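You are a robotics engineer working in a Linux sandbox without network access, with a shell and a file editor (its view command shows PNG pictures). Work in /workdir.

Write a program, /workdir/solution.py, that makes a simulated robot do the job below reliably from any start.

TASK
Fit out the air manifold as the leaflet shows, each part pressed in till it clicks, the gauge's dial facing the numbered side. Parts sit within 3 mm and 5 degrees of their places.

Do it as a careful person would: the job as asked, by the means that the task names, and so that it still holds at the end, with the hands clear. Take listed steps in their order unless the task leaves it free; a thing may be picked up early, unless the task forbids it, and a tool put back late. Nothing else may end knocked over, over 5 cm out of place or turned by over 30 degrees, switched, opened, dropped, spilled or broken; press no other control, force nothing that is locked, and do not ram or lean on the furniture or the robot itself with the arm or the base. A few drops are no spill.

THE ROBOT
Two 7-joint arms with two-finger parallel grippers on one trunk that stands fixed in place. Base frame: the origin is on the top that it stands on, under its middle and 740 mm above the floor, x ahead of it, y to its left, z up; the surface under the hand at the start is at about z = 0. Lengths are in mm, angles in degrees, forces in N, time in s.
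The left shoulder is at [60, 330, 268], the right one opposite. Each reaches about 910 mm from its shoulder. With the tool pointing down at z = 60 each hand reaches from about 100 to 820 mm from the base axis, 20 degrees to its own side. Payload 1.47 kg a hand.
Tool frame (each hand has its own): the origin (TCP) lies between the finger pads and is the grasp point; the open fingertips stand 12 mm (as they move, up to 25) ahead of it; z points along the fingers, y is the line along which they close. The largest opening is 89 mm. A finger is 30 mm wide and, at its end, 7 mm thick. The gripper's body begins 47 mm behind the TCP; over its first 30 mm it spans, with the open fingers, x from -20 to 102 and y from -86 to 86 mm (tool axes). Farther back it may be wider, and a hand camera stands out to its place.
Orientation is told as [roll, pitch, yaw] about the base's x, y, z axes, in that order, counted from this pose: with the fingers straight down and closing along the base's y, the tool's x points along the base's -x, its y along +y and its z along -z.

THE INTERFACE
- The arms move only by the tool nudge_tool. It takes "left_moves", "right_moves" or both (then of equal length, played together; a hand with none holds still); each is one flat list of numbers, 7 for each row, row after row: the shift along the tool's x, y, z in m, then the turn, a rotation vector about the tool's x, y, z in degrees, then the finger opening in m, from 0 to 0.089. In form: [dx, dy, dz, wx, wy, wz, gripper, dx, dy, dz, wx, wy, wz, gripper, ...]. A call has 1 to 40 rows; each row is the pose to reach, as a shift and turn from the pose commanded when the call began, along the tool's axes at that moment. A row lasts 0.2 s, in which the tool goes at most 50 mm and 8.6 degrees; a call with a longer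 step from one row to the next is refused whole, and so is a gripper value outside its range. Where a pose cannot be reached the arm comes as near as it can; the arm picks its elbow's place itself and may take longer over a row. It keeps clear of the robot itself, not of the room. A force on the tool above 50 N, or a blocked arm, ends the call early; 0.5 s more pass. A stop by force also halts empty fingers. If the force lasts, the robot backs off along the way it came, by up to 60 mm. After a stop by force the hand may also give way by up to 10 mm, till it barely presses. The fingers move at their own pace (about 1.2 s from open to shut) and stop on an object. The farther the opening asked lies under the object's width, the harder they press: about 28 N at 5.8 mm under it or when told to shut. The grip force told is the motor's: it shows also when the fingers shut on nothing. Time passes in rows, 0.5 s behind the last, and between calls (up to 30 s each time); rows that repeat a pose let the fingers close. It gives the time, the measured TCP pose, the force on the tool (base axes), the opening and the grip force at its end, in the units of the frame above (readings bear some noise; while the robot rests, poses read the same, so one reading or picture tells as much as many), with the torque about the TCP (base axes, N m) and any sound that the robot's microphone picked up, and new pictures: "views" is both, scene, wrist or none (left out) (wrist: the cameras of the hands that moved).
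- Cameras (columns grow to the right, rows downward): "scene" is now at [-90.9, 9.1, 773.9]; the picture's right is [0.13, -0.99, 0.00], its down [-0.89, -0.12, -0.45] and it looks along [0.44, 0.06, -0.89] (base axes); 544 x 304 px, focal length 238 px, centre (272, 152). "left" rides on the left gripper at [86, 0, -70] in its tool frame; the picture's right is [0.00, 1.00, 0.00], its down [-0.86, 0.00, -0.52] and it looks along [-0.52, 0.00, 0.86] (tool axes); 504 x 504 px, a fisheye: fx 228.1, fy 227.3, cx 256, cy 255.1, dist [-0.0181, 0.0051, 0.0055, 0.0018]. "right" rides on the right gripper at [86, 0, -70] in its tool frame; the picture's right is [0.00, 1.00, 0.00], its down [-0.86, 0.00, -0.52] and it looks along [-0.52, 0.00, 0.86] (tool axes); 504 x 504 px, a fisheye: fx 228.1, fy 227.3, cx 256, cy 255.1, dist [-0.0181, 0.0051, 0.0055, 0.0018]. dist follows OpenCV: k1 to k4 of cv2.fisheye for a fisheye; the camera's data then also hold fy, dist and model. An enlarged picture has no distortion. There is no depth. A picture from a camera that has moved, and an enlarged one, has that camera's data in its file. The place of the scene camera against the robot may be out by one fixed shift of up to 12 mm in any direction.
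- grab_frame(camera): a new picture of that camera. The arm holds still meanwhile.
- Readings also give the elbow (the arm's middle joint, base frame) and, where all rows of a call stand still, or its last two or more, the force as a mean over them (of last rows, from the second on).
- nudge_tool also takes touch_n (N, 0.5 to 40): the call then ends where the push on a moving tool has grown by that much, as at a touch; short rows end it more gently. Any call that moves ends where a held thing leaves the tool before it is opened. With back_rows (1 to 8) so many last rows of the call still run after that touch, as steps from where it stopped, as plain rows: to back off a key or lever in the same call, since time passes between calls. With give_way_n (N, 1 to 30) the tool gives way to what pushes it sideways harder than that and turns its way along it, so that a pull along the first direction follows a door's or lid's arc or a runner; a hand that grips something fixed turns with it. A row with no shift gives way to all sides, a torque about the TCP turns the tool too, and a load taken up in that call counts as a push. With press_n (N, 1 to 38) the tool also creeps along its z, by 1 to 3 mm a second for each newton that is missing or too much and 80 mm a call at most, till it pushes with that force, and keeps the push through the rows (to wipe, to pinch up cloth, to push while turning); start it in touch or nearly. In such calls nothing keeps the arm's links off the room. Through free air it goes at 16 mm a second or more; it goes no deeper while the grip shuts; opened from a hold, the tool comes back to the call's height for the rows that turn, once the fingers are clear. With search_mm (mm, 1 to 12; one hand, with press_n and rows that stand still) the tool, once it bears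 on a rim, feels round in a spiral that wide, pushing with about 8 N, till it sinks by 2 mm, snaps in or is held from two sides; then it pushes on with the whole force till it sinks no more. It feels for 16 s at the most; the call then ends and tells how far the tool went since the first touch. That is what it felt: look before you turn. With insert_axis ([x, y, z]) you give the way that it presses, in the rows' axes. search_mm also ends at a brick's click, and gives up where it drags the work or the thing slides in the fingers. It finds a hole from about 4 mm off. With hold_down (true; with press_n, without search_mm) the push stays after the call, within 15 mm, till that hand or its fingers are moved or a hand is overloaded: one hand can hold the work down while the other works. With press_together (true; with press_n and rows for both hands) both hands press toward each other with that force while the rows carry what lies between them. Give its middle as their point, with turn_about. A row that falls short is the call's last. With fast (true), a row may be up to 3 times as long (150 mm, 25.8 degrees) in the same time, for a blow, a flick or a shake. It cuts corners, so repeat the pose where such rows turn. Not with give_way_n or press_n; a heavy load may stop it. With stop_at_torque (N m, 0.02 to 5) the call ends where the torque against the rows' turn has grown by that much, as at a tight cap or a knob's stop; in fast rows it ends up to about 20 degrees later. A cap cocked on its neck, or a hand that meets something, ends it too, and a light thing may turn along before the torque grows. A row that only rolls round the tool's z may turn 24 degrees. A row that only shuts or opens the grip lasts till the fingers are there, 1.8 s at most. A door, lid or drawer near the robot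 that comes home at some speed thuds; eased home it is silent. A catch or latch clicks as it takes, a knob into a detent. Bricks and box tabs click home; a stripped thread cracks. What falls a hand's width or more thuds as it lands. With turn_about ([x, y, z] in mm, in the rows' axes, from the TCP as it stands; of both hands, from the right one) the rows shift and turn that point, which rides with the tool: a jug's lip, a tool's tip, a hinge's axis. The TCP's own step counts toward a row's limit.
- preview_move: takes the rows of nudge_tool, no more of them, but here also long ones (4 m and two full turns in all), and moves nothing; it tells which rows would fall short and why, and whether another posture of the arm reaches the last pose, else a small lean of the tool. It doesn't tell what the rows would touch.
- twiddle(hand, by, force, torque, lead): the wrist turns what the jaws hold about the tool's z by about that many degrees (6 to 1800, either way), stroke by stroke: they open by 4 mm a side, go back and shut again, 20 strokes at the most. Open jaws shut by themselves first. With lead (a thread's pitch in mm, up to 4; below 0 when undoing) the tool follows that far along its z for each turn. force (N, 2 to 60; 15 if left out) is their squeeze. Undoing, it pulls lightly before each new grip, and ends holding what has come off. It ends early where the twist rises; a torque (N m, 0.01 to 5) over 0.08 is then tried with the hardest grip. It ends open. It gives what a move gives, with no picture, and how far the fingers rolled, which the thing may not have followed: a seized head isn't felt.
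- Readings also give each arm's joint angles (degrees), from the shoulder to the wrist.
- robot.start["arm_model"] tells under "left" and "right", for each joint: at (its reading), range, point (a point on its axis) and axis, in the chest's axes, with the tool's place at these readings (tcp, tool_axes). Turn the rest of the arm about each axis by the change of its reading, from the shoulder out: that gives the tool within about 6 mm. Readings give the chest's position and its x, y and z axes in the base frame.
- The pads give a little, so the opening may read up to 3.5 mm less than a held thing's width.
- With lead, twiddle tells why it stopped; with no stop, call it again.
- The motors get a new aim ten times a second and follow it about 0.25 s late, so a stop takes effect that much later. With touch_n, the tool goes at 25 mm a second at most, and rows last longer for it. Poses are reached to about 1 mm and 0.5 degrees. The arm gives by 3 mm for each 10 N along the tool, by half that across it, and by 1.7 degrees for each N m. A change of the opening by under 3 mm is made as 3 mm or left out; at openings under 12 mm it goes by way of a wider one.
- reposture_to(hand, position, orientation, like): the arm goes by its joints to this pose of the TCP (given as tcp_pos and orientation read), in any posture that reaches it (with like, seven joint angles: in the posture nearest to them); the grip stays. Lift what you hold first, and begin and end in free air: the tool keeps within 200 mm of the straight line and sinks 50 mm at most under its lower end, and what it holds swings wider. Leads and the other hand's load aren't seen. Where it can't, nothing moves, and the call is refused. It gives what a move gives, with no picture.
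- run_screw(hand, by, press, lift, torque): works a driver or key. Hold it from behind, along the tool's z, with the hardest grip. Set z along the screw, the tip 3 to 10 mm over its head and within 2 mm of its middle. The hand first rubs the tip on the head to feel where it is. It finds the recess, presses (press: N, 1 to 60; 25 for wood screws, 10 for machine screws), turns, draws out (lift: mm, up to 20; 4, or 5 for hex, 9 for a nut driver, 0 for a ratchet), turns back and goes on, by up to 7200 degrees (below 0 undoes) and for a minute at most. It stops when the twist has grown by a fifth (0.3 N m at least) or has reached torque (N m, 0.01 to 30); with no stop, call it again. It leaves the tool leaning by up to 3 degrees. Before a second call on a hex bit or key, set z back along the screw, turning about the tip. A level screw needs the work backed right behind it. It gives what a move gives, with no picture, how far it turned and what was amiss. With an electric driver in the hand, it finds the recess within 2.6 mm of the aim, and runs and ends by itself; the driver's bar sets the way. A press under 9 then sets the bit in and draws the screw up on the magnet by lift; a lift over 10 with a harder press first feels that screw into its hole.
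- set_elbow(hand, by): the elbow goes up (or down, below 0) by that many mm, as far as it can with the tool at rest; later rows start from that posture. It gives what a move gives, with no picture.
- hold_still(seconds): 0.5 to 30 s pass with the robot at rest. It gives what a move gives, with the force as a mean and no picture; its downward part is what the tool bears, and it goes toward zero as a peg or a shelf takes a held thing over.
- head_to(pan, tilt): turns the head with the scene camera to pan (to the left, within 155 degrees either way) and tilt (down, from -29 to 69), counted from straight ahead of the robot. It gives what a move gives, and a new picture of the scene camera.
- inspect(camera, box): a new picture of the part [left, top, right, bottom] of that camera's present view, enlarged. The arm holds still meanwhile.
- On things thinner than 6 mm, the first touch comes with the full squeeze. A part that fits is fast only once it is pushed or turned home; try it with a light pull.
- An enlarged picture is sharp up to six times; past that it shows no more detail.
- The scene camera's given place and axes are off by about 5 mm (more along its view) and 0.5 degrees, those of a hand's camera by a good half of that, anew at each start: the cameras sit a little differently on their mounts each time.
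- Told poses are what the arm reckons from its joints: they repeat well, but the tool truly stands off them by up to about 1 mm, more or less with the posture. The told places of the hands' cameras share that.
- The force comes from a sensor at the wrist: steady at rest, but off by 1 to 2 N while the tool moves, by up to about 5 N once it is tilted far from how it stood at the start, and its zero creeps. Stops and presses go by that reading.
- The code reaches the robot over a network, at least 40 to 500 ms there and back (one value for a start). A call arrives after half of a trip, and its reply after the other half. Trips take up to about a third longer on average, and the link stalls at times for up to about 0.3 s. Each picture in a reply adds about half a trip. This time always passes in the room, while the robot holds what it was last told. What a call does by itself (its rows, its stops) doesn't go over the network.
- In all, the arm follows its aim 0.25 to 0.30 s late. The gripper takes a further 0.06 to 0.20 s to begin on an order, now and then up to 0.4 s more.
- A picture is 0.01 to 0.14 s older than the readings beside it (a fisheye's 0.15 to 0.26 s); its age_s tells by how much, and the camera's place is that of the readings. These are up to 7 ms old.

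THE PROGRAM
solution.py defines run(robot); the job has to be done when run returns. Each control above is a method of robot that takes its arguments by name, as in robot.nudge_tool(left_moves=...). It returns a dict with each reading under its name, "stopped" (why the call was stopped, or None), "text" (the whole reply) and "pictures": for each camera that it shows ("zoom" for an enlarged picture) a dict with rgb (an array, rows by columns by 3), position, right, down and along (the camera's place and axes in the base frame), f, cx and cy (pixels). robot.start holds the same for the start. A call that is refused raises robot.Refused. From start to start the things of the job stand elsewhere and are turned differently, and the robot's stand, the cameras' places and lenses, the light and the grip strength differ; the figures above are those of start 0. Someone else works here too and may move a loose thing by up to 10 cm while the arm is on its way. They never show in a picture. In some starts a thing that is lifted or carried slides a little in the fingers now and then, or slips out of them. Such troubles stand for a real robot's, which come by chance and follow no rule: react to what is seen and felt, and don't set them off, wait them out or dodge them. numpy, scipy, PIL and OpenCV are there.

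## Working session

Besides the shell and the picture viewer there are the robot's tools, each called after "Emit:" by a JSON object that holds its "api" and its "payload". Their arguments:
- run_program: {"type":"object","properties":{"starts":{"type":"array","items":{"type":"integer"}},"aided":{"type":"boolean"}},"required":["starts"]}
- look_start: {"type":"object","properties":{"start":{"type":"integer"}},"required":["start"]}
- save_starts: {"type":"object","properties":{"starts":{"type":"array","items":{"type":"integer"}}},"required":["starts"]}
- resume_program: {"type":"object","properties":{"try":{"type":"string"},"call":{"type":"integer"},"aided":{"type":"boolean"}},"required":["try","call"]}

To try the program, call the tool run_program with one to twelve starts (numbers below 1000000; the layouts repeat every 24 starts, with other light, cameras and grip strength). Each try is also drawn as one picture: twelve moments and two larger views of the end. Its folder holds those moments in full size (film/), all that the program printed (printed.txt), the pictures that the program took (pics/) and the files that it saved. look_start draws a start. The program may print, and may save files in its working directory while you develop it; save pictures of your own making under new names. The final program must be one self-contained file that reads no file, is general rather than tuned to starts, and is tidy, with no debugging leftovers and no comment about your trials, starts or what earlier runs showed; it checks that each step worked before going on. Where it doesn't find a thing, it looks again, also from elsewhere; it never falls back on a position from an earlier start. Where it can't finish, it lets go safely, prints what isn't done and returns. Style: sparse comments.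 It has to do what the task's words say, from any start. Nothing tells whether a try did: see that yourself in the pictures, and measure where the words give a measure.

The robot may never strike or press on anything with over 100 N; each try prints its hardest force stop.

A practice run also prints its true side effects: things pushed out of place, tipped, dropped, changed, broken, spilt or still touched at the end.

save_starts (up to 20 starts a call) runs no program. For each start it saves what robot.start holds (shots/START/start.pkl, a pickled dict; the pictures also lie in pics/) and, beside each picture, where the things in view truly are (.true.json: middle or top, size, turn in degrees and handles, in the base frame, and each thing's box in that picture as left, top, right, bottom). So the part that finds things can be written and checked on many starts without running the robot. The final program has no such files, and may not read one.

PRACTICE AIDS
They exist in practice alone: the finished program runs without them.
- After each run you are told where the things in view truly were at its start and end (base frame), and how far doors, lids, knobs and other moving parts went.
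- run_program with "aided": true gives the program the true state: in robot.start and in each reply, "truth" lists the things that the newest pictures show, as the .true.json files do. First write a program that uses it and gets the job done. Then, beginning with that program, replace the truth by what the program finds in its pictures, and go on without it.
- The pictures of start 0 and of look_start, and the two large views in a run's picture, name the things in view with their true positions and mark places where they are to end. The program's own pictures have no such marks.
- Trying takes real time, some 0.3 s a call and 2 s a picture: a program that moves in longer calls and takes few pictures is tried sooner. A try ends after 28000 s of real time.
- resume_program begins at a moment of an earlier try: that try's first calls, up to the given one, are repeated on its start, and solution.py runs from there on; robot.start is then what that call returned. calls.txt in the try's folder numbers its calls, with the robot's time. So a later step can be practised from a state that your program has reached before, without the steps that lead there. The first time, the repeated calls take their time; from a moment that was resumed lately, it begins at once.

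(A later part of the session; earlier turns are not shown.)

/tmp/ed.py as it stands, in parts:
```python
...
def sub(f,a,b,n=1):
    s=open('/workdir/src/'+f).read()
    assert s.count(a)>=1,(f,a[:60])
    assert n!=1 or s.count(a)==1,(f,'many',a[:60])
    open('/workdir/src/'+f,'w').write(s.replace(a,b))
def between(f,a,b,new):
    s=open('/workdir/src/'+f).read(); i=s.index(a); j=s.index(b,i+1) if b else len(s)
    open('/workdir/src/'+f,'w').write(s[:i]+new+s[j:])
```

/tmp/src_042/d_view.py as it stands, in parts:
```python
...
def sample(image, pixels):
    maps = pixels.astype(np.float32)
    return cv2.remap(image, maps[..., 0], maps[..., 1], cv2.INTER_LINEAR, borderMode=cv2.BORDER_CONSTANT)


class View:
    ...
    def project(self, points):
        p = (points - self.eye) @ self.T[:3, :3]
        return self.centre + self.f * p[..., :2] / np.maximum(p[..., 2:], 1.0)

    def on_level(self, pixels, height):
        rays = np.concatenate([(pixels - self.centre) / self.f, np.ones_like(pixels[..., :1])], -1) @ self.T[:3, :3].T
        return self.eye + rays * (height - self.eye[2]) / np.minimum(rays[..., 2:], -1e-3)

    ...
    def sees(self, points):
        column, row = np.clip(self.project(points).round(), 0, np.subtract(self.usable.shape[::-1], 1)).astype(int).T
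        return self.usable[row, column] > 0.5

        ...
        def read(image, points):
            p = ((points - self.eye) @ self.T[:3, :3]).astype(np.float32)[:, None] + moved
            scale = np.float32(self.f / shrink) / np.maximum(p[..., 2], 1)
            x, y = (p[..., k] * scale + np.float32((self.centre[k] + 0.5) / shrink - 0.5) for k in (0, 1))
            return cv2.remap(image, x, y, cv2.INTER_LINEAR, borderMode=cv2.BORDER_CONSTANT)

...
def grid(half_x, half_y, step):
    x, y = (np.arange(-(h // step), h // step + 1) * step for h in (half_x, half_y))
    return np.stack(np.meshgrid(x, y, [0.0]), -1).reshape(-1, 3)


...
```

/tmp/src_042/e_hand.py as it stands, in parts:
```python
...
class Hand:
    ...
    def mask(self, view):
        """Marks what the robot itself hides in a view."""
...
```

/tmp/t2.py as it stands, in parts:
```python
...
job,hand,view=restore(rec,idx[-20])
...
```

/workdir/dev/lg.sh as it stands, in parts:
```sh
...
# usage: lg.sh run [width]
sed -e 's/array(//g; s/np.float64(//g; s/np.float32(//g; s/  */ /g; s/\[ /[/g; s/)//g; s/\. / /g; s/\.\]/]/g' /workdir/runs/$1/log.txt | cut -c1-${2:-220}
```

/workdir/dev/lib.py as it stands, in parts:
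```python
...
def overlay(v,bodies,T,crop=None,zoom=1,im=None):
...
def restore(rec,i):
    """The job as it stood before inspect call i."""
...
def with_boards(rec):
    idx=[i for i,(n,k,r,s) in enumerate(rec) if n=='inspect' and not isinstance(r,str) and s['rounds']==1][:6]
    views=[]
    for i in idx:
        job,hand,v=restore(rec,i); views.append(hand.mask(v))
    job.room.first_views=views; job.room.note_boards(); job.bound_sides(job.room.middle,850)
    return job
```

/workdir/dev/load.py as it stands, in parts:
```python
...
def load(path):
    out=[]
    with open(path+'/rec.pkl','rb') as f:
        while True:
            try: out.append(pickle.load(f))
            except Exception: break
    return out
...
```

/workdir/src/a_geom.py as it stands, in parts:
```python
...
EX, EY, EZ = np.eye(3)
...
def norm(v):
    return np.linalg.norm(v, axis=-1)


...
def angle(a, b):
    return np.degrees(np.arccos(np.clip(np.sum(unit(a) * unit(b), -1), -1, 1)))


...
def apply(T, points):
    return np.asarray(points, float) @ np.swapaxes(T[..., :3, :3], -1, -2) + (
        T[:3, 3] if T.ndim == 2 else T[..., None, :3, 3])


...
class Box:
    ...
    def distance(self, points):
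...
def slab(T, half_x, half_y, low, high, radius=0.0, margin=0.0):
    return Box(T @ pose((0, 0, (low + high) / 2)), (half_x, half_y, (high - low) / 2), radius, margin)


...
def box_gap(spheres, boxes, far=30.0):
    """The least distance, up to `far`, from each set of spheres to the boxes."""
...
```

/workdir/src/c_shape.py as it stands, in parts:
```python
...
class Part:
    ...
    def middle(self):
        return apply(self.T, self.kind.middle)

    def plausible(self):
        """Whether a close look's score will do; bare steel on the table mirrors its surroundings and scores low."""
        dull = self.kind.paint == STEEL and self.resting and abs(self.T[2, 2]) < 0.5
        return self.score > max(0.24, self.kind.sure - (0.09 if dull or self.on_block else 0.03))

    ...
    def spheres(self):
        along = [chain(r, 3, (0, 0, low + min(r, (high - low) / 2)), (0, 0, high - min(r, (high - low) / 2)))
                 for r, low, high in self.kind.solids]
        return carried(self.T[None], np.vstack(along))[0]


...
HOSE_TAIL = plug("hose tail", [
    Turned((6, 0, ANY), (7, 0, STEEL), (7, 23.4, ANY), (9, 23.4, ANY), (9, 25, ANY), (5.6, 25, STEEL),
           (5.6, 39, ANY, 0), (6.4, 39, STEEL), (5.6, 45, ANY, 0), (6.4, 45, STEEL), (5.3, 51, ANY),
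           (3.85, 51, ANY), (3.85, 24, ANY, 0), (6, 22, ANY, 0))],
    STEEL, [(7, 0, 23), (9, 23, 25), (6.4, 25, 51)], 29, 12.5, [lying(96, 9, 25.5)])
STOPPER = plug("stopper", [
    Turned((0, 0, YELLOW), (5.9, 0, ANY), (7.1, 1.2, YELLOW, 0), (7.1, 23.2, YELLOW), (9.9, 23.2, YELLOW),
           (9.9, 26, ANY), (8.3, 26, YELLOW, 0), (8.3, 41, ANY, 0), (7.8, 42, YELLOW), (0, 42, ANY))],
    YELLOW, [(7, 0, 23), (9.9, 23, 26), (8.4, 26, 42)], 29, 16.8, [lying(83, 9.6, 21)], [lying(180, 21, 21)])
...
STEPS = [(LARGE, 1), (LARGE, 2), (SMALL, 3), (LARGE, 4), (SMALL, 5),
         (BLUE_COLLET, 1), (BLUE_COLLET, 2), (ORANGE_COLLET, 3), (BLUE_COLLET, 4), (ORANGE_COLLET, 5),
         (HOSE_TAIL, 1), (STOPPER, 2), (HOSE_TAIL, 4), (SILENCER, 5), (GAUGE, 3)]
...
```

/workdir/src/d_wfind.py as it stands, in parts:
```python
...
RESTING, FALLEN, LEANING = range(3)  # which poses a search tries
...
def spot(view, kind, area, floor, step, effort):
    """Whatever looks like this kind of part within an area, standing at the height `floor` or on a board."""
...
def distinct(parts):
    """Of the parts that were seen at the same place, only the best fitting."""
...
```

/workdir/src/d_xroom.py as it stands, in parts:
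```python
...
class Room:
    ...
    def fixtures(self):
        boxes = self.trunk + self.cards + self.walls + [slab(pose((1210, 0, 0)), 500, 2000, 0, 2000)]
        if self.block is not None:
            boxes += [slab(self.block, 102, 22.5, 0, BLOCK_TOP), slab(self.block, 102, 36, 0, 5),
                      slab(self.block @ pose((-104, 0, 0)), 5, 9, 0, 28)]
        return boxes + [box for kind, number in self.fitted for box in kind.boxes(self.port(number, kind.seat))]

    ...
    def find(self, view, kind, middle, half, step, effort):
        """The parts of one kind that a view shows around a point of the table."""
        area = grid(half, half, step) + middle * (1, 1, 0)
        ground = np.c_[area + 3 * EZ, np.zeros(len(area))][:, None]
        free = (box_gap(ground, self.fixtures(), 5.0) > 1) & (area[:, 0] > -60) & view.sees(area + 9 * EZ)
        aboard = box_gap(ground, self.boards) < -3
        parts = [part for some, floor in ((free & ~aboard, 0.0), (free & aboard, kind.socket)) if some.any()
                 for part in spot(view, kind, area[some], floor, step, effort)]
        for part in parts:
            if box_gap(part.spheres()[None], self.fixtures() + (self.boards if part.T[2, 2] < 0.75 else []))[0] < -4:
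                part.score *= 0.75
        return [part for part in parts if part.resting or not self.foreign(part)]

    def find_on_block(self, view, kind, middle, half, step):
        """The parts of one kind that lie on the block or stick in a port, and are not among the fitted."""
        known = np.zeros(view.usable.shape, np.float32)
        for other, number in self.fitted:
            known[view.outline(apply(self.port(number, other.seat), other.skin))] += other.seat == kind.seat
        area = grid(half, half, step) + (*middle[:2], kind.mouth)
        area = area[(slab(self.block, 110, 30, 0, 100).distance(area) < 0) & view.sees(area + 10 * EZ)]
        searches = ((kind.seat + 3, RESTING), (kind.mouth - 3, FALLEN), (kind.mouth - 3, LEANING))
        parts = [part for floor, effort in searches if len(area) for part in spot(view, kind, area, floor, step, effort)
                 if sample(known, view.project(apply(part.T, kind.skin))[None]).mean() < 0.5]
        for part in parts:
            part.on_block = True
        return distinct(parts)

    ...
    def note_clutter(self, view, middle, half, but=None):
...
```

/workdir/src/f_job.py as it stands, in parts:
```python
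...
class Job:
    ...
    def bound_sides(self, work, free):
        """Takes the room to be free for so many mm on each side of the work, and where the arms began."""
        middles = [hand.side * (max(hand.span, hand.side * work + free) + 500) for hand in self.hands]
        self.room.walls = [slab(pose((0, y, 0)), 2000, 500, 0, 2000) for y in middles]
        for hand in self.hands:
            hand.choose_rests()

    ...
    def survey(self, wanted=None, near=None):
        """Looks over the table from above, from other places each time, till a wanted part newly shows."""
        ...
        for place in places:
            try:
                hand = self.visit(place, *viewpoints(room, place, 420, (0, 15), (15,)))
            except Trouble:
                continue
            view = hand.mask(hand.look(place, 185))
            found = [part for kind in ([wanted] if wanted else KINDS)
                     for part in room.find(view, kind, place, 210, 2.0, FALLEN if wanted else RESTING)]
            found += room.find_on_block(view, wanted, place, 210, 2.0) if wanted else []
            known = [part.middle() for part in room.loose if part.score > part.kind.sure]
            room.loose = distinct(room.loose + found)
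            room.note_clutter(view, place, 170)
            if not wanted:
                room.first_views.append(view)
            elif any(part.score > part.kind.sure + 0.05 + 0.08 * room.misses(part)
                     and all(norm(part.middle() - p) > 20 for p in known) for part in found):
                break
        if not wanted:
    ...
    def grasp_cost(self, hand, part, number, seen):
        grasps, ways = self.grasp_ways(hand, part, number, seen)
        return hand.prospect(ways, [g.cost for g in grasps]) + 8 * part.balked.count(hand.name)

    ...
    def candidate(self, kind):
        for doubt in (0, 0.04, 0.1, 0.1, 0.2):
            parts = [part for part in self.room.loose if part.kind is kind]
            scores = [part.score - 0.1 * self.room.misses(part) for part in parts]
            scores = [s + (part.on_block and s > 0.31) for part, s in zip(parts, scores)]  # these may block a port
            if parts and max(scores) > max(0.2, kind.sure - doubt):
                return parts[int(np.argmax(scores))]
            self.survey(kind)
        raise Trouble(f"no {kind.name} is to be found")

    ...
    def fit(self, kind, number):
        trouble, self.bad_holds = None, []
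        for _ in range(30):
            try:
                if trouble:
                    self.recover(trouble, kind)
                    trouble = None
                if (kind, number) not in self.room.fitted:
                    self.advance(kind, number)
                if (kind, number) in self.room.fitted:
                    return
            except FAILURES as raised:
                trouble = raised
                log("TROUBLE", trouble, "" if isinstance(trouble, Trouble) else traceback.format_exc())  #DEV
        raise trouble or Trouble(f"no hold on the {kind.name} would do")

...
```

View /tmp/b.png

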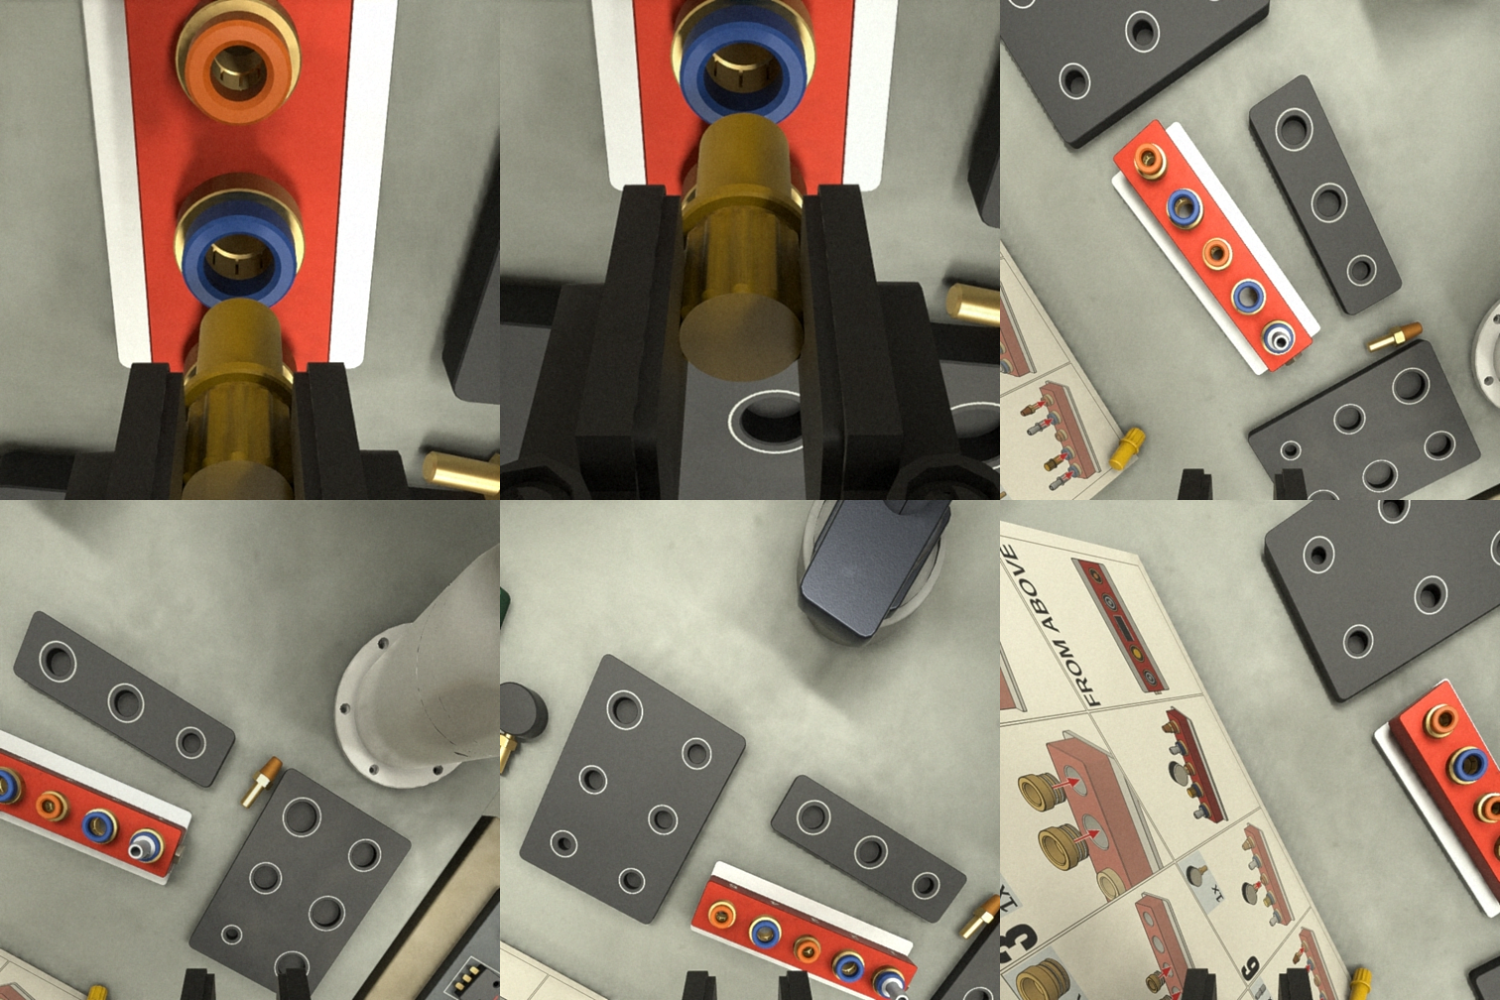

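```bash
cd /workdir && cat > /tmp/e12.py <<'EOF'
exec(open('dev/ed.py').read())
between('d_xroom.py','''        ground = np.c_[area + 3 * EZ''','''        aboard = box_gap''','''        ground = np.c_[area + 3 * EZ, np.zeros(len(area))][:, None]
        free = box_gap(ground, [box for box in self.fixtures() if box not in self.cards], 5.0) > 1
        free &= (box_gap(ground + (0, 0, 25, 0), self.cards, 5.0) > 1) & (area[:, 0] > -60) & view.sees(area + 9 * EZ)
''')
between('d_xroom.py','''        area = grid(half, half, step) + (*middle[:2], kind.mouth)''','''        for part in parts:
            part.on_block''','''        area = grid(half, half, step) + (*middle[:2], kind.mouth)
        area = area[(self.off_block(area) < 10) & view.sees(area + 10 * EZ)]
        searches = ((kind.seat + 3, RESTING), (kind.mouth - 3, FALLEN), (kind.mouth - 3, LEANING))
        parts = [part for floor, effort in searches if len(area) for part in spot(view, kind, area, floor, step, effort)
                 if sample(known, view.project(apply(part.T, kind.skin))[None]).mean() < 0.35
                 and self.off_block(part.middle()) < 0]
''')
sub('d_xroom.py','''    def find_on_block(self''','''    def off_block(self, points):
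        """How far points are from the block's top, seen from above."""
        return slab(self.block, 101, 21, -2000, 2000).distance(points)

    def find_on_block(self''')
sub('f_job.py','''            found += room.find_on_block(view, wanted, place, 210, 2.0) if wanted else []
''','''            if place is places[0] and near is not None and room.off_block(near) < 80:
                found += room.find_on_block(view, wanted, place, 210, 2.0)
''')
sub('f_job.py','''            self.survey(kind)
''','''            self.survey(kind, self.room.block[:3, 3] if doubt == 0.1 else None)
''')
sub('f_job.py','''        trouble, self.bad_holds = None, []
''','''        trouble, self.bad_holds = None, []
        self.room.loose = [part for part in self.room.loose if not part.on_block]
''')
sub('c_shape.py','''        return self.score > max(0.24, self.kind.sure - (0.09 if dull or self.on_block else 0.03))''','''        return self.score > (0.35 if self.on_block else self.kind.sure - (0.09 if dull else 0.03))''')
EOF
cat dev/ed.py; python3 /tmp/e12.py; sed -n 48,82p src/d_xroom.py
cat > /tmp/t6.py <<'EOF'
exec(open('/workdir/dev/lib.py').read())
import time,sys
_log=log
def log(*a): pass
run=sys.argv[1]
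rec=load('runs/'+run); boards=None
for i,(n,k,r,s) in enumerate(rec):
    if n!='inspect' or isinstance(r,str) or not s or s['block'] is None: continue
    b=k['box']; w=b[2]-b[0]
    if not 108<w<124 or s['hands'][k['camera']]['load']: continue
    job,hand,v=restore(rec,i); room=job.room
    c=v.on_level(v.centre,50)
    if room.off_block(c)>25 or abs(norm(v.eye-c)-225)>25: continue
    if len(room.fitted)==15: break
    kind,number=STEPS[len(room.fitted)]
    if i>int(sys.argv[2]): break
    f=room.find_on_block(v,kind,c,35,1.2)
    tr=[t for t in r.get('truth',[]) if all(w in t['name'] for w in kind.name.split()) and room.off_block(np.array(t['centre']))<5]
    print(i,kind.name,number,[(p.middle().round().tolist(),round(angle(p.T[:3,2],EZ)),round(p.score,2)) for p in f[:2]],'TRUE',[(np.round(t['centre']).tolist(),round(t['tilt'])) for t in tr][-3:],flush=True)
EOF
(timeout 500 python3 /tmp/t6.py 046_start22 900 > /tmp/o1.txt 2>&1 & timeout 500 python3 /tmp/t6.py 046_start18 1050 > /tmp/o2.txt 2>&1; wait); cat /tmp/o1.txt /tmp/o2.txt | sed 's/np.float64//g; s/\.0//g'
```

```text
import re
def sub(f,a,b,n=1):
    s=open('/workdir/src/'+f).read()
    assert s.count(a)>=1,(f,a[:60])
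    assert n!=1 or s.count(a)==1,(f,'many',a[:60])
    open('/workdir/src/'+f,'w').write(s.replace(a,b))
def between(f,a,b,new):
    s=open('/workdir/src/'+f).read(); i=s.index(a); j=s.index(b,i+1) if b else len(s)
    open('/workdir/src/'+f,'w').write(s[:i]+new+s[j:])
        beside = [slab(pose((0, self.middle + side * 1430, 0)), 2000, 1000, 0, 115) for side in (1, -1)]
        return self.things() + beside + [slab(pose(), 2000, 2000, -200, 55)]

    def find(self, view, kind, middle, half, step, effort):
        """The parts of one kind that a view shows around a point of the table."""
        area = grid(half, half, step) + middle * (1, 1, 0)
        ground = np.c_[area + 3 * EZ, np.zeros(len(area))][:, None]
        free = box_gap(ground, [box for box in self.fixtures() if box not in self.cards], 5.0) > 1
        free &= (box_gap(ground + (0, 0, 25, 0), self.cards, 5.0) > 1) & (area[:, 0] > -60) & view.sees(area + 9 * EZ)
        aboard = box_gap(ground, self.boards) < -3
        parts = [part for some, floor in ((free & ~aboard, 0.0), (free & aboard, kind.socket)) if some.any()
                 for part in spot(view, kind, area[some], floor, step, effort)]
        for part in parts:
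            if box_gap(part.spheres()[None], self.fixtures() + (self.boards if part.T[2, 2] < 0.75 else []))[0] < -4:
                part.score *= 0.75
        return [part for part in parts if part.resting or not self.foreign(part)]

    def off_block(self, points):
        """How far points are from the block's top, seen from above."""
        return slab(self.block, 101, 21, -2000, 2000).distance(points)

    def find_on_block(self, view, kind, middle, half, step):
        """The parts of one kind that lie on the block or stick in a port, and are not among the fitted."""
        known = np.zeros(view.usable.shape, np.float32)
        for other, number in self.fitted:
            known[view.outline(apply(self.port(number, other.seat), other.skin))] += other.seat == kind.seat
        area = grid(half, half, step) + (*middle[:2], kind.mouth)
        area = area[(self.off_block(area) < 10) & view.sees(area + 10 * EZ)]
        searches = ((kind.seat + 3, RESTING), (kind.mouth - 3, FALLEN), (kind.mouth - 3, LEANING))
        parts = [part for floor, effort in searches if len(area) for part in spot(view, kind, area, floor, step, effort)
                 if sample(known, view.project(apply(part.T, kind.skin))[None]).mean() < 0.35
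                 and self.off_block(part.middle()) < 0]
        for part in parts:
            part.on_block = True
        return distinct(parts)
118 large cartridge 1 [([248, 170, 49], 84, (0.21))] TRUE [([263, 198, 45], 39)]
246 small cartridge 3 [([286, 161, 48], 99, (0.15))] TRUE [([275, 113, 45], 24)]
575 orange collet 3 [] TRUE [([273, 116, 48], 0)]
108 large cartridge 1 [([299, 389, 48], 83, (0.23))] TRUE [([320, 443, 46], 50)]
231 small cartridge 3 [([296, 309, 46], 82, (0.25)), ([297, 332, 46], 84, (0.23))] TRUE [([316, 362, 37], 0)]
274 small cartridge 5 [([295, 283, 47], 82, (0.23))] TRUE [([316, 362, 36], 0)]
276 small cartridge 5 [([295, 270, 47], 83, (0.16)), ([295, 292, 46], 81, (0.16))] TRUE [([316, 362, 36], 0)]
325 small cartridge 5 [] TRUE [([316, 362, 36], 0)]
414 blue collet 1 [] TRUE [([319, 435, 56], 0)]
516 orange collet 3 [] TRUE [([316, 363, 52], 17)]
831 stopper 2 [] TRUE []
1027 hose tail 4 [] TRUE [([320, 441, 58], 0)]
```

```bash
cd /workdir && sed -i 's/c=v.on_level(v.centre,50)/c=v.on_level(np.array(v.rgb.shape[1::-1])\/2,50)/' /tmp/t6.py && (timeout 500 python3 /tmp/t6.py 046_start22 900 > /tmp/o1.txt 2>&1 & timeout 500 python3 /tmp/t6.py 046_start18 1100 > /tmp/o2.txt 2>&1; wait); cat /tmp/o1.txt /tmp/o2.txt | sed 's/np.float64//g; s/\.0//g'
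```

```text
118 large cartridge 1 [([263, 198, 45], 39, (0.56)), ([247, 174, 48], 83, (0.22))] TRUE [([263, 198, 45], 39)]
246 small cartridge 3 [([275, 113, 45], 24, (0.65)), ([253, 136, 46], 85, (0.18))] TRUE [([275, 113, 45], 24)]
377 small cartridge 5 [([284, 37, 45], 46, (0.58)), ([262, 77, 47], 84, (0.21))] TRUE [([284, 36, 45], 46), ([276, 116, 36], 0)]
379 small cartridge 5 [([285, 36, 47], 43, (0.41))] TRUE [([284, 36, 45], 46), ([276, 116, 36], 0)]
411 small cartridge 5 [([273, 33, 47], 1, (0.63))] TRUE [([273, 33, 50], 0), ([276, 116, 36], 0)]
470 blue collet 1 [([263, 195, 54], 40, (0.65)), ([275, 206, 54], 161, (0.17))] TRUE [([264, 195, 54], 40)]
575 orange collet 3 [([273, 116, 48], 2, (0.86)), ([269, 128, 55], 159, (0.12))] TRUE [([273, 116, 48], 0)]
705 hose tail 1 [] TRUE []
707 hose tail 1 [] TRUE []
733 hose tail 1 [] TRUE []
735 hose tail 1 [] TRUE []
772 hose tail 1 [] TRUE []
774 hose tail 1 [] TRUE []
781 hose tail 1 [] TRUE []
783 hose tail 1 [] TRUE []
785 hose tail 1 [] TRUE []
787 hose tail 1 [] TRUE []
844 hose tail 1 [([263, 195, 61], 3, (0.52)), ([252, 198, 61], 94, (0.19))] TRUE [([263, 195, 59], 0)]
108 large cartridge 1 [([321, 443, 45], 52, (0.54)), ([301, 416, 48], 82, (0.19))] TRUE [([320, 443, 46], 50)]
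231 small cartridge 3 [([318, 362, 36], 0, (0.64))] TRUE [([316, 362, 37], 0)]
274 small cartridge 5 [([297, 326, 46], 82, (0.25)), ([336, 355, 46], 84, (0.19))] TRUE [([316, 362, 36], 0)]
276 small cartridge 5 [([298, 328, 47], 81, (0.18)), ([335, 317, 47], 84, (0.17))] TRUE [([316, 362, 36], 0)]
305 small cartridge 5 [([309, 282, 44], 46, (0.57)), ([334, 311, 46], 82, (0.21))] TRUE [([308, 282, 45], 46), ([316, 362, 36], 0)]
325 small cartridge 5 [] TRUE [([316, 362, 36], 0)]
414 blue collet 1 [([320, 436, 51], 178, (0.59)), ([325, 421, 53], 179, (0.18))] TRUE [([319, 435, 56], 0)]
516 orange collet 3 [([317, 364, 52], 17, (0.73)), ([326, 357, 56], 156, (0.21))] TRUE [([316, 363, 52], 17)]
792 stopper 2 [([318, 413, 70], 60, (0.52)), ([318, 419, 58], 1, (0.34))] TRUE [([317, 414, 67], 53)]
831 stopper 2 [] TRUE []
924 hose tail 4 [] TRUE [([320, 441, 58], 0)]
1027 hose tail 4 [] TRUE [([320, 441, 58], 0)]
1100 hose tail 4 [([311, 438, 44], 95, (0.2)), ([318, 434, 61], 96, (0.18))] TRUE [([320, 441, 58], 0)]
```

```bash
cd /workdir && sed -i 's/(0.35 if self.on_block/(0.38 if self.on_block/' src/c_shape.py && cat > /tmp/t7.py <<'EOF'
exec(open('/workdir/dev/lib.py').read())
def log(*a): pass
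rec=load('runs/046_start22'); J=with_boards(rec)
ims=[]
for i,(n,k,r,s) in enumerate(rec):
    if i<900 or i>1250 or n!='inspect' or isinstance(r,str): continue
    b=k['box']; w=b[2]-b[0]
    if not (w<124 or i==919): continue
    if s['hands'][k['camera']]['load']: continue
    job,hand,v=restore(rec,i); room=job.room; room.first_parts=[]
    place=np.array([427,214,10.])
    for half,effort in ((30,RESTING),(55,FALLEN),(30,LEANING)):
        f=distinct(room.find(v,STOPPER,place,half,1.2,effort))
        print(i,effort,[(p.middle().round().tolist(),round(angle(p.T[:3,2],EZ)),round(p.coarse,2),round(p.fine,2),round(p.score,2)) for p in f[:2]])
    if f: ims.append(cv2.resize(overlay(v,STOPPER.bodies,f[0].T,100,2),(400,400)))
print([(b.T[:3,3].round(),b.T[:3,2].round(2)) for b in room.cards])
cv2.imwrite('/tmp/b.png',np.hstack(ims)[...,::-1])
EOF
python3 /tmp/t7.py | sed 's/np.float64//g; s/\.0,/,/g'
```

```text
919 0 [([441, 220, 10.0], 82, 0.59, 0.75, (0.43))]
919 1 [([441, 220, 10.0], 82, 0.59, 0.75, (0.43))]
919 2 [([435, 218, 21.0], 145, 0.77, 0.82, (0.5))]
987 0 [([432, 217, 24.0], 1, 0.5, 0.43, (0.23))]
987 1 [([432, 217, 24.0], 1, 0.5, 0.43, (0.23))]
987 2 [([435, 218, 21.0], 143, 0.75, 0.65, (0.39))]
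1185 0 [([434, 214, 10.0], 84, 0.4, 0.29, (0.14))]
1185 1 [([435, 220, 22.0], 1, 0.3, 0.33, (0.14))]
1185 2 [([435, 220, 25.0], 146, 0.79, 0.68, (0.42))]
[(array([ 545., -442.,   84.]), array([-0.86, -0.01,  0.5 ])), (array([557.,  20.,  83.]), array([-0.86,  0.03,  0.51])), (array([610., 710.,  84.]), array([-0.87, -0.  ,  0.5 ])), (array([1115.,    0.,  140.]), array([0., 0., 1.])), (array([1000., 2636.,   80.]), array([0., 0., 1.])), (array([1000., 2636.,  140.]), array([0., 0., 1.])), (array([ 1000., -2404.,    80.]), array([0., 0., 1.])), (array([ 1000., -2404.,   140.]), array([0., 0., 1.]))]
```

View /tmp/b.png

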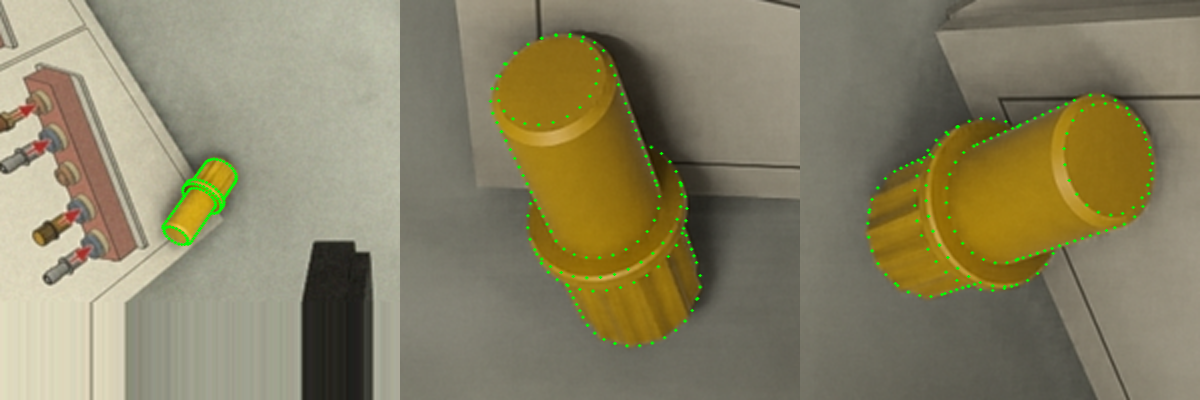

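```bash
cd /workdir && cat > /tmp/e13.py <<'EOF'
exec(open('dev/ed.py').read())
between('d_xroom.py','''        free = box_gap(ground, [box for''','''        aboard = box_gap''','''        solid = [box for box in self.fixtures() if box not in self.cards]
        free = (box_gap(ground, solid, 5.0) > 1) & (box_gap(ground + (0, 0, 25, 0), self.cards, 5.0) > 1)
        free &= (area[:, 0] > -60) & view.sees(area + 9 * EZ)
''')
between('d_xroom.py','''            if box_gap(part.spheres()[None], self.fixtures()''','''                part.score *= 0.75''','''            spheres = part.spheres()[None]
            if min(box_gap(spheres, solid + self.boards * int(part.T[2, 2] < 0.75)), box_gap(spheres, self.cards) + 8) < -4:
''')
sub('d_xroom.py','''            spheres = part.spheres()[None]
            if min(box_gap(spheres, solid + self.boards * int(part.T[2, 2] < 0.75)), box_gap(spheres, self.cards) + 8) < -4:
''','''            spheres, boards = part.spheres()[None], self.boards if part.T[2, 2] < 0.75 else []
            if box_gap(spheres, solid + boards)[0] < -4 or box_gap(spheres, self.cards)[0] < -12:
''')
EOF
python3 /tmp/e13.py; cat >> /tmp/t7.py <<'EOF'
room.loose=f[:1]; job.bound_sides(room.middle,850); room.note_clutter(v,place,55,f[0])
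for h in job.hands: print(h.name, job.grasp_cost(h,f[0],2,False), job.grasp_cost(h,f[0],2,True))
EOF
python3 /tmp/t7.py | sed 's/np.float64//g; s/\.0,/,/g' | cut -c1-150
```

```text
919 0 [([441, 220, 10.0], 82, 0.59, 0.75, (0.43))]
919 1 [([441, 220, 10.0], 82, 0.59, 0.75, (0.43))]
919 2 [([435, 218, 21.0], 145, 0.77, 0.82, (0.67))]
987 0 [([432, 217, 24.0], 1, 0.5, 0.43, (0.3))]
987 1 [([432, 217, 24.0], 1, 0.5, 0.43, (0.3))]
987 2 [([435, 218, 21.0], 143, 0.75, 0.65, (0.52))]
1185 0 [([434, 214, 10.0], 84, 0.4, 0.29, (0.14))]
1185 1 [([435, 220, 22.0], 1, 0.3, 0.33, (0.18))]
1185 2 [([435, 220, 25.0], 146, 0.79, 0.68, (0.56))]
[(array([ 545., -442.,   84.]), array([-0.86, -0.01,  0.5 ])), (array([557.,  20.,  83.]), array([-0.86,  0.03,  0.51])), (array([610., 710.,  84.]), 
left inf 38.99345582811492
right inf 36.46305139059064
```

```bash
cd /workdir && cat > /tmp/t8.py <<'EOF'
exec(open('/workdir/dev/lib.py').read())
def log(*a): pass
import sys
rec=load('runs/046_start18')
ims=[]
for i,(n,k,r,s) in enumerate(rec):
    if n!='inspect' or isinstance(r,str) or not s or s['rounds']<1: continue
    b=k['box']; w=b[2]-b[0]
    if not 180<w<200 or not (i<80 or 620<i<680 or 880<i<1000): continue
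    job,hand,v=restore(rec,i); room=job.room; hand.mask(v)
    for place in (np.array([270,84,9.]),np.array([459,30,9.])):
        if not v.sees(place[None]).all() or (i>680 and place[0]<300): continue
        f=distinct(spot(v,HOSE_TAIL,grid(30,30,2)+place*(1,1,0),0,2.0,RESTING))
        print(i,place,[(p.middle().round().tolist(),round(angle(p.T[:3,2],EZ)),round(p.coarse,2),round(p.fine,2),round(p.score,2)) for p in f[:2]])
        c=v.project(place[None])[0]
        ims.append(cv2.resize(cv2.getRectSubPix(v.rgb,(130,130),tuple(c)),(250,250),interpolation=cv2.INTER_CUBIC))
while len(ims)%6: ims.append(ims[0]*0)
cv2.imwrite('/tmp/b.png',np.vstack([np.hstack(ims[i:i+6]) for i in range(0,len(ims),6)])[...,::-1])
EOF
python3 /tmp/t8.py | sed 's/np.float64//g; s/\.0,/,/g' | cut -c1-150; sed -n 1,209p src/d_view.py
```

```text
67 [270.  84.   9.] [([269, 85, 9.0], 98, 0.43, 0.71, (0.46))]
69 [270.  84.   9.] [([270, 85, 9.0], 98, 0.49, 0.65, (0.46))]
69 [459.  30.   9.] []
71 [270.  84.   9.] [([269, 85, 9.0], 96, 0.35, 0.49, (0.29))]
639 [270.  84.   9.] [([269, 86, 9.0], 95, 0.44, 0.6, (0.4))]
651 [270.  84.   9.] [([270, 84, 9.0], 95, 0.44, 0.68, (0.45))]
653 [459.  30.   9.] [([458, 29, 9.0], 97, 0.59, 0.69, (0.53))]
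655 [270.  84.   9.] [([270, 85, 9.0], 99, 0.49, 0.71, (0.5))]
655 [459.  30.   9.] []
658 [270.  84.   9.] [([269, 85, 9.0], 96, 0.48, 0.69, (0.48))]
904 [459.  30.   9.] [([460, 29, 9.0], 94, 0.49, 0.71, (0.5))]
932 [459.  30.   9.] [([458, 30, 9.0], 94, 0.6, 0.74, (0.58))]
934 [459.  30.   9.] [([462, 32, 9.0], 93, 0.33, 0.48, (0.28))]
954 [459.  30.   9.] []
983 [459.  30.   9.] [([458, 29, 9.0], 95, 0.6, 0.77, (0.6))]
985 [459.  30.   9.] [([463, 32, 9.0], 98, 0.32, 0.45, (0.25))]


# ---------------------------------------------------------------- pictures

# Hue and its spread, and the least saturation, of each coloured paint against the bare table.
HUES = {BRASS: (70, 12, 0.2), BLUE: (-116, 14, 0.2), ORANGE: (37, 11, 0.35), YELLOW: (80, 7, 0.6),
        BRONZE: (57, 7, 0.5), RED: (9, 10, 0.4)}


def ramp(x, low, high):
    return np.clip((x - low) / (high - low), 0, 1)


def blur(image, sigma):
    return cv2.GaussianBlur(image, (0, 0), sigma)


def sample(image, pixels):
    maps = pixels.astype(np.float32)
    return cv2.remap(image, maps[..., 0], maps[..., 1], cv2.INTER_LINEAR, borderMode=cv2.BORDER_CONSTANT)


class View:
    """An undistorted picture with its camera. `usable` is zero where the robot hides the room."""

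    def __init__(self, picture, correction=np.eye(4), tint=None):
        turned = np.column_stack([picture[key] for key in ("right", "down", "along")])
        self.T = correction @ pose(picture["position"], turned)
        self.eye, self.f = self.T[:3, 3], picture["f"]
        self.centre = np.array([picture["cx"], picture["cy"]]) - 0.5
        self.rgb = picture["rgb"]
        self.shade = blur(np.log(self.rgb.astype(np.float32) + 12), 0.7)
        self.chroma = -np.diff(self.shade, axis=2)
        self.usable = np.pad(np.ones(np.subtract(self.rgb.shape[:2], 6), np.float32), 3)
        self.tint = self._commonest_tint() if tint is None else tint
        self._maps = {}

    def _commonest_tint(self):
        chroma = blur(self.chroma, 2)[::4, ::4][self.rgb[::4, ::4, 1] > 60]
        tint = np.median(chroma, 0)
        for width in (0.1, 0.05, 0.03, 0.02, 0.02):
            tint = np.average(chroma, 0, np.exp(-(norm(chroma - tint) / width) ** 2) + 1e-9)
        return tint.astype(np.float32)

    def project(self, points):
        p = (points - self.eye) @ self.T[:3, :3]
        return self.centre + self.f * p[..., :2] / np.maximum(p[..., 2:], 1.0)

    def on_level(self, pixels, height):
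        rays = np.concatenate([(pixels - self.centre) / self.f, np.ones_like(pixels[..., :1])], -1) @ self.T[:3, :3].T
        return self.eye + rays * (height - self.eye[2]) / np.minimum(rays[..., 2:], -1e-3)

    def grain(self, point):
        """The size of a pixel at that point, in mm."""
        return np.dot(point - self.eye, self.T[:3, 2]) / self.f

    def sees(self, points):
        column, row = np.clip(self.project(points).round(), 0, np.subtract(self.usable.shape[::-1], 1)).astype(int).T
        return self.usable[row, column] > 0.5

    def outline(self, points):
        """A mask of the convex hull of the points."""
        hull = cv2.convexHull(np.clip(self.project(points), -3000, 3000).round().astype(np.int32))
        return cv2.fillConvexPoly(np.zeros(self.usable.shape, "u1"), hull, 1) > 0

    def hide(self, spheres):
        ring = heading(np.arange(0, 360, 30))
        for *middle, radius in spheres:
            if np.dot(middle - self.eye, self.T[:3, 2]) > radius and norm(middle - self.eye) > 1.2 * radius:
                facing = axes(middle - self.eye, self.T[:3, 0] + 0.1 * self.T[:3, 1])
                self.usable[self.outline(middle + radius * ring @ facing.T)] = 0

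    def maps(self, point, step):
        """Maps shrunk to suit a search in steps of so many mm: the sharp edges, and how well each paint fits."""
        shrink = max(1, int(round(0.7 * step / self.grain(point))))
        if shrink not in self._maps:
            def reduced(image):
                return cv2.resize(image, None, fx=1 / shrink, fy=1 / shrink, interpolation=cv2.INTER_AREA)

            sharp = self.shade - 0.8 * blur(self.shade, 2.5)
            gx, gy = cv2.Sobel(sharp, -1, 1, 0) / 8, cv2.Sobel(sharp, -1, 0, 1) / 8
            edges = blur(np.dstack([(gx * gx - gy * gy).sum(2), 2 * (gx * gy).sum(2)]), 1.0)
            edges = reduced(blur(edges / (norm(edges)[..., None] + 0.0008), 0.3 * shrink))
            edges *= 1.3 / (norm(edges)[..., None] + 0.3)
            u, v = np.moveaxis(reduced(self.chroma) - self.tint, -1, 0)
            hue, saturation = np.degrees(np.arctan2(v, u)), np.hypot(u, v)
            light = reduced(self.shade[..., 1])
            light = light - np.median(light)
            paints = {paint: np.exp(-((hue - mean) / spread) ** 4) * ramp(saturation, 0.6 * least, least)
                      for paint, (mean, spread, least) in HUES.items()}
            glare = ramp(reduced(self.rgb[..., :2].max(2).astype(np.float32)), 235, 250) * (u < 0.2)
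            paints[BRASS] = np.maximum(paints[BRASS] * ramp(saturation, 1.0, 0.7), 0.8 * glare)
            grey = ramp(saturation, 0.25, 0.12)
            span = int(13 / (shrink * self.grain(point)))
            disc = cv2.getStructuringElement(cv2.MORPH_ELLIPSE, (2 * span + 1, 2 * span + 1))
            streak = cv2.morphologyEx(blur(np.clip(-v, 0, 0.08), 1.0), cv2.MORPH_TOPHAT, disc)
            brighter = ramp(cv2.dilate(light, np.ones((span // 4 * 2 + 1,) * 2)) - blur(light, span + 1), -0.05, 0.12)
            paints[STEEL] = grey * ramp(streak, 0.012, 0.035) * brighter
            paints[BLACK], paints[PAPER] = grey * ramp(light, 0, -0.3), grey * ramp(light, -0.3, 0)
            usable = reduced(self.usable)
            self._maps[shrink] = (shrink, np.dstack([edges * usable[..., None], usable]),
                                  {paint: (fit * usable).astype(np.float32) for paint, fit in paints.items()})
        return self._maps[shrink]

    def sharp_edges(self):
        """The pixels on edges that are too sharp to be shadows."""
        fine = blur(self.shade, 0.8)
        slope = np.sqrt((cv2.Sobel(fine, -1, 1, 0) ** 2 + cv2.Sobel(fine, -1, 0, 1) ** 2).mean(2)) / 8
        crest = slope - blur(slope, 4) > max(0.008, 2.2 * np.median(slope))
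        _, labels, stats, _ = cv2.connectedComponentsWithStats((crest & (self.usable > 0)).astype("u1"))
        return (stats[:, cv2.CC_STAT_AREA] > 12)[labels] & (labels > 0)

    def normals(self, points, along):
        return unit(self.project(points + 0.05 * along) - self.project(points))[:, ::-1] * (1, -1)

    def scores(self, bodies, T, offsets, step, count=90):
        """How well the shape fits at each offset from the pose, for offsets that lie `step` mm apart."""
        shrink, edge_map, paint_maps = self.maps(T[:3, 3] + offsets.mean(0), step)
        edges, along, spots, paints = features(bodies, T, self.eye - offsets.mean(0))
        moved = (offsets @ self.T[:3, :3]).astype(np.float32)

        def read(image, points):
            p = ((points - self.eye) @ self.T[:3, :3]).astype(np.float32)[:, None] + moved
            scale = np.float32(self.f / shrink) / np.maximum(p[..., 2], 1)
            x, y = (p[..., k] * scale + np.float32((self.centre[k] + 0.5) / shrink - 0.5) for k in (0, 1))
            return cv2.remap(image, x, y, cv2.INTER_LINEAR, borderMode=cv2.BORDER_CONSTANT)

        few = np.linspace(0, len(edges) - 1, min(count, len(edges))).astype(int)
        nx, ny = self.normals(edges[few] + offsets.mean(0), along[few]).T.astype(np.float32)
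        found = read(edge_map, edges[few])
        seen = np.maximum(found[..., 2].mean(0), 0.6)
        edge = ((nx * nx - ny * ny) @ found[..., 0] + (2 * nx * ny) @ found[..., 1]) / len(few) / seen
        around = heading(np.arange(0, 360, 20)) @ self.T[:3, :3].T
        beyond = edges[(edges @ around.T).argmax(0)] + 5 * around
        colour = 1.0
        for paint in set(paints):
            points = spots[paints == paint]
            fit = read(paint_maps[paint], points[::len(points) // 20 + 1]).mean(0) / seen
            if paint not in (BLACK, PAPER):
                fit = fit * (1 - read(paint_maps[paint], beyond).mean(0))
            colour = colour * (0.05 + 0.95 * np.minimum(fit, 1)) ** (len(points) / len(spots))
        return (0.7 * edge + 0.3) * colour

    def nearest_edges(self, points, along, reach):
        """Looks across each expected edge for a step in the picture: its pixel, the way across, and a weight."""
        pixels, across = self.project(points), self.normals(points, along)
        offsets = np.linspace(-1, 1, 41) * (2 * reach + 2)
        lines = pixels[:, None] + across[:, None] * offsets[:, None]
        forward, aside = 0.7 * across[:, None], across[:, None, ::-1] * (1, -1)
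        step = norm(np.mean([sample(self.shade, lines + s * aside + forward)
                             - sample(self.shade, lines + s * aside - forward) for s in (-1.5, 0, 1.5)], 0))
        before, here, after = step[:, :-2], step[:, 1:-1], step[:, 2:]
        merit = ((here > before) & (here >= after)) * here ** 2 / (here ** 2 + 0.003)
        merit = merit * np.exp(-0.5 * (offsets[1:-1] / reach) ** 2)
        best = (np.arange(len(points)), merit.argmax(1))
        between = 0.5 * (before - after)[best] / np.minimum(before + after - 2 * here, -1e-6)[best]
        found = offsets[1:-1][best[1]] + np.clip(between, -1, 1) * (offsets[1] - offsets[0])
        return pixels + across * found[:, None], across, merit[best]


def nudged(T, change, centre):
    """Shifts a pose by change[:3] and turns it by change[3:] about the centre."""
    R = turn(change[3:])
    return pose(centre + change[:3] + R @ (T[:3, 3] - centre), R @ T[:3, :3])


def refine(views, bodies, T, freedom, reach=1.2, centre=EZ * 15):
    """Pulls a shape's edges onto the pictures' edges. `freedom` has a row for each way that it may move:
    a shift and turn that would be no surprise. Returns the pose and the share of its edges that were found."""
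    start, centre, amounts = T, apply(T, centre), np.zeros(len(freedom))
    for window in np.geomspace(reach, 0.15, 8):
        matches = []
        for view in views:
            edges, along, _, _ = features(bodies, T, view.eye)
            seen = view.sees(edges)
            if seen.sum() > np.clip(0.15 * len(seen), 8, 40):
                width = max(window / view.grain(centre), 0.8)
                pixels, across, merit = view.nearest_edges(edges[seen], along[seen], width)
                matches.append((view, apply(inverse(T), edges[seen]), pixels, across * (merit / width)[:, None], merit))
        if not matches:
            return T, 0.0

        def misses(a):
            P = nudged(start, a @ freedom, centre)
            return np.concatenate([((v.project(apply(P, p)) - u) * n).sum(1) for v, p, u, n, _ in matches])

        base = misses(amounts)
        J = np.column_stack([(misses(amounts + 0.01 * e) - base) / 0.01 for e in np.eye(len(amounts))])
        amounts = amounts - np.linalg.solve(J.T @ J + np.eye(len(amounts)), J.T @ base + amounts)
        T = nudged(start, amounts @ freedom, centre)
    return T, float(np.concatenate([m[-1] for m in matches]).mean())


def grid(half_x, half_y, step):
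    x, y = (np.arange(-(h // step), h // step + 1) * step for h in (half_x, half_y))
    return np.stack(np.meshgrid(x, y, [0.0]), -1).reshape(-1, 3)


def search(view, bodies, poses, offsets, step, count=1):
    """The best few placings of a shape, as (score, pose), that lie apart from each other."""
    scores = np.array([np.concatenate([view.scores(bodies, T, some, step) for some in
                                       np.array_split(offsets, len(offsets) // 20000 + 1)]) for T in poses])
    best = []
    for _ in range(count):
        i, k = np.unravel_index(scores.argmax(), scores.shape)
        best.append((float(scores[i, k]), shifted(poses[i], offsets[k])))
        alike = [np.trace(T[:3, :3].T @ poses[i][:3, :3]) > 2.9 for T in poses]
        scores[np.ix_(alike, norm(offsets - offsets[k]) < 1.6 * step)] = -1
    return best
```

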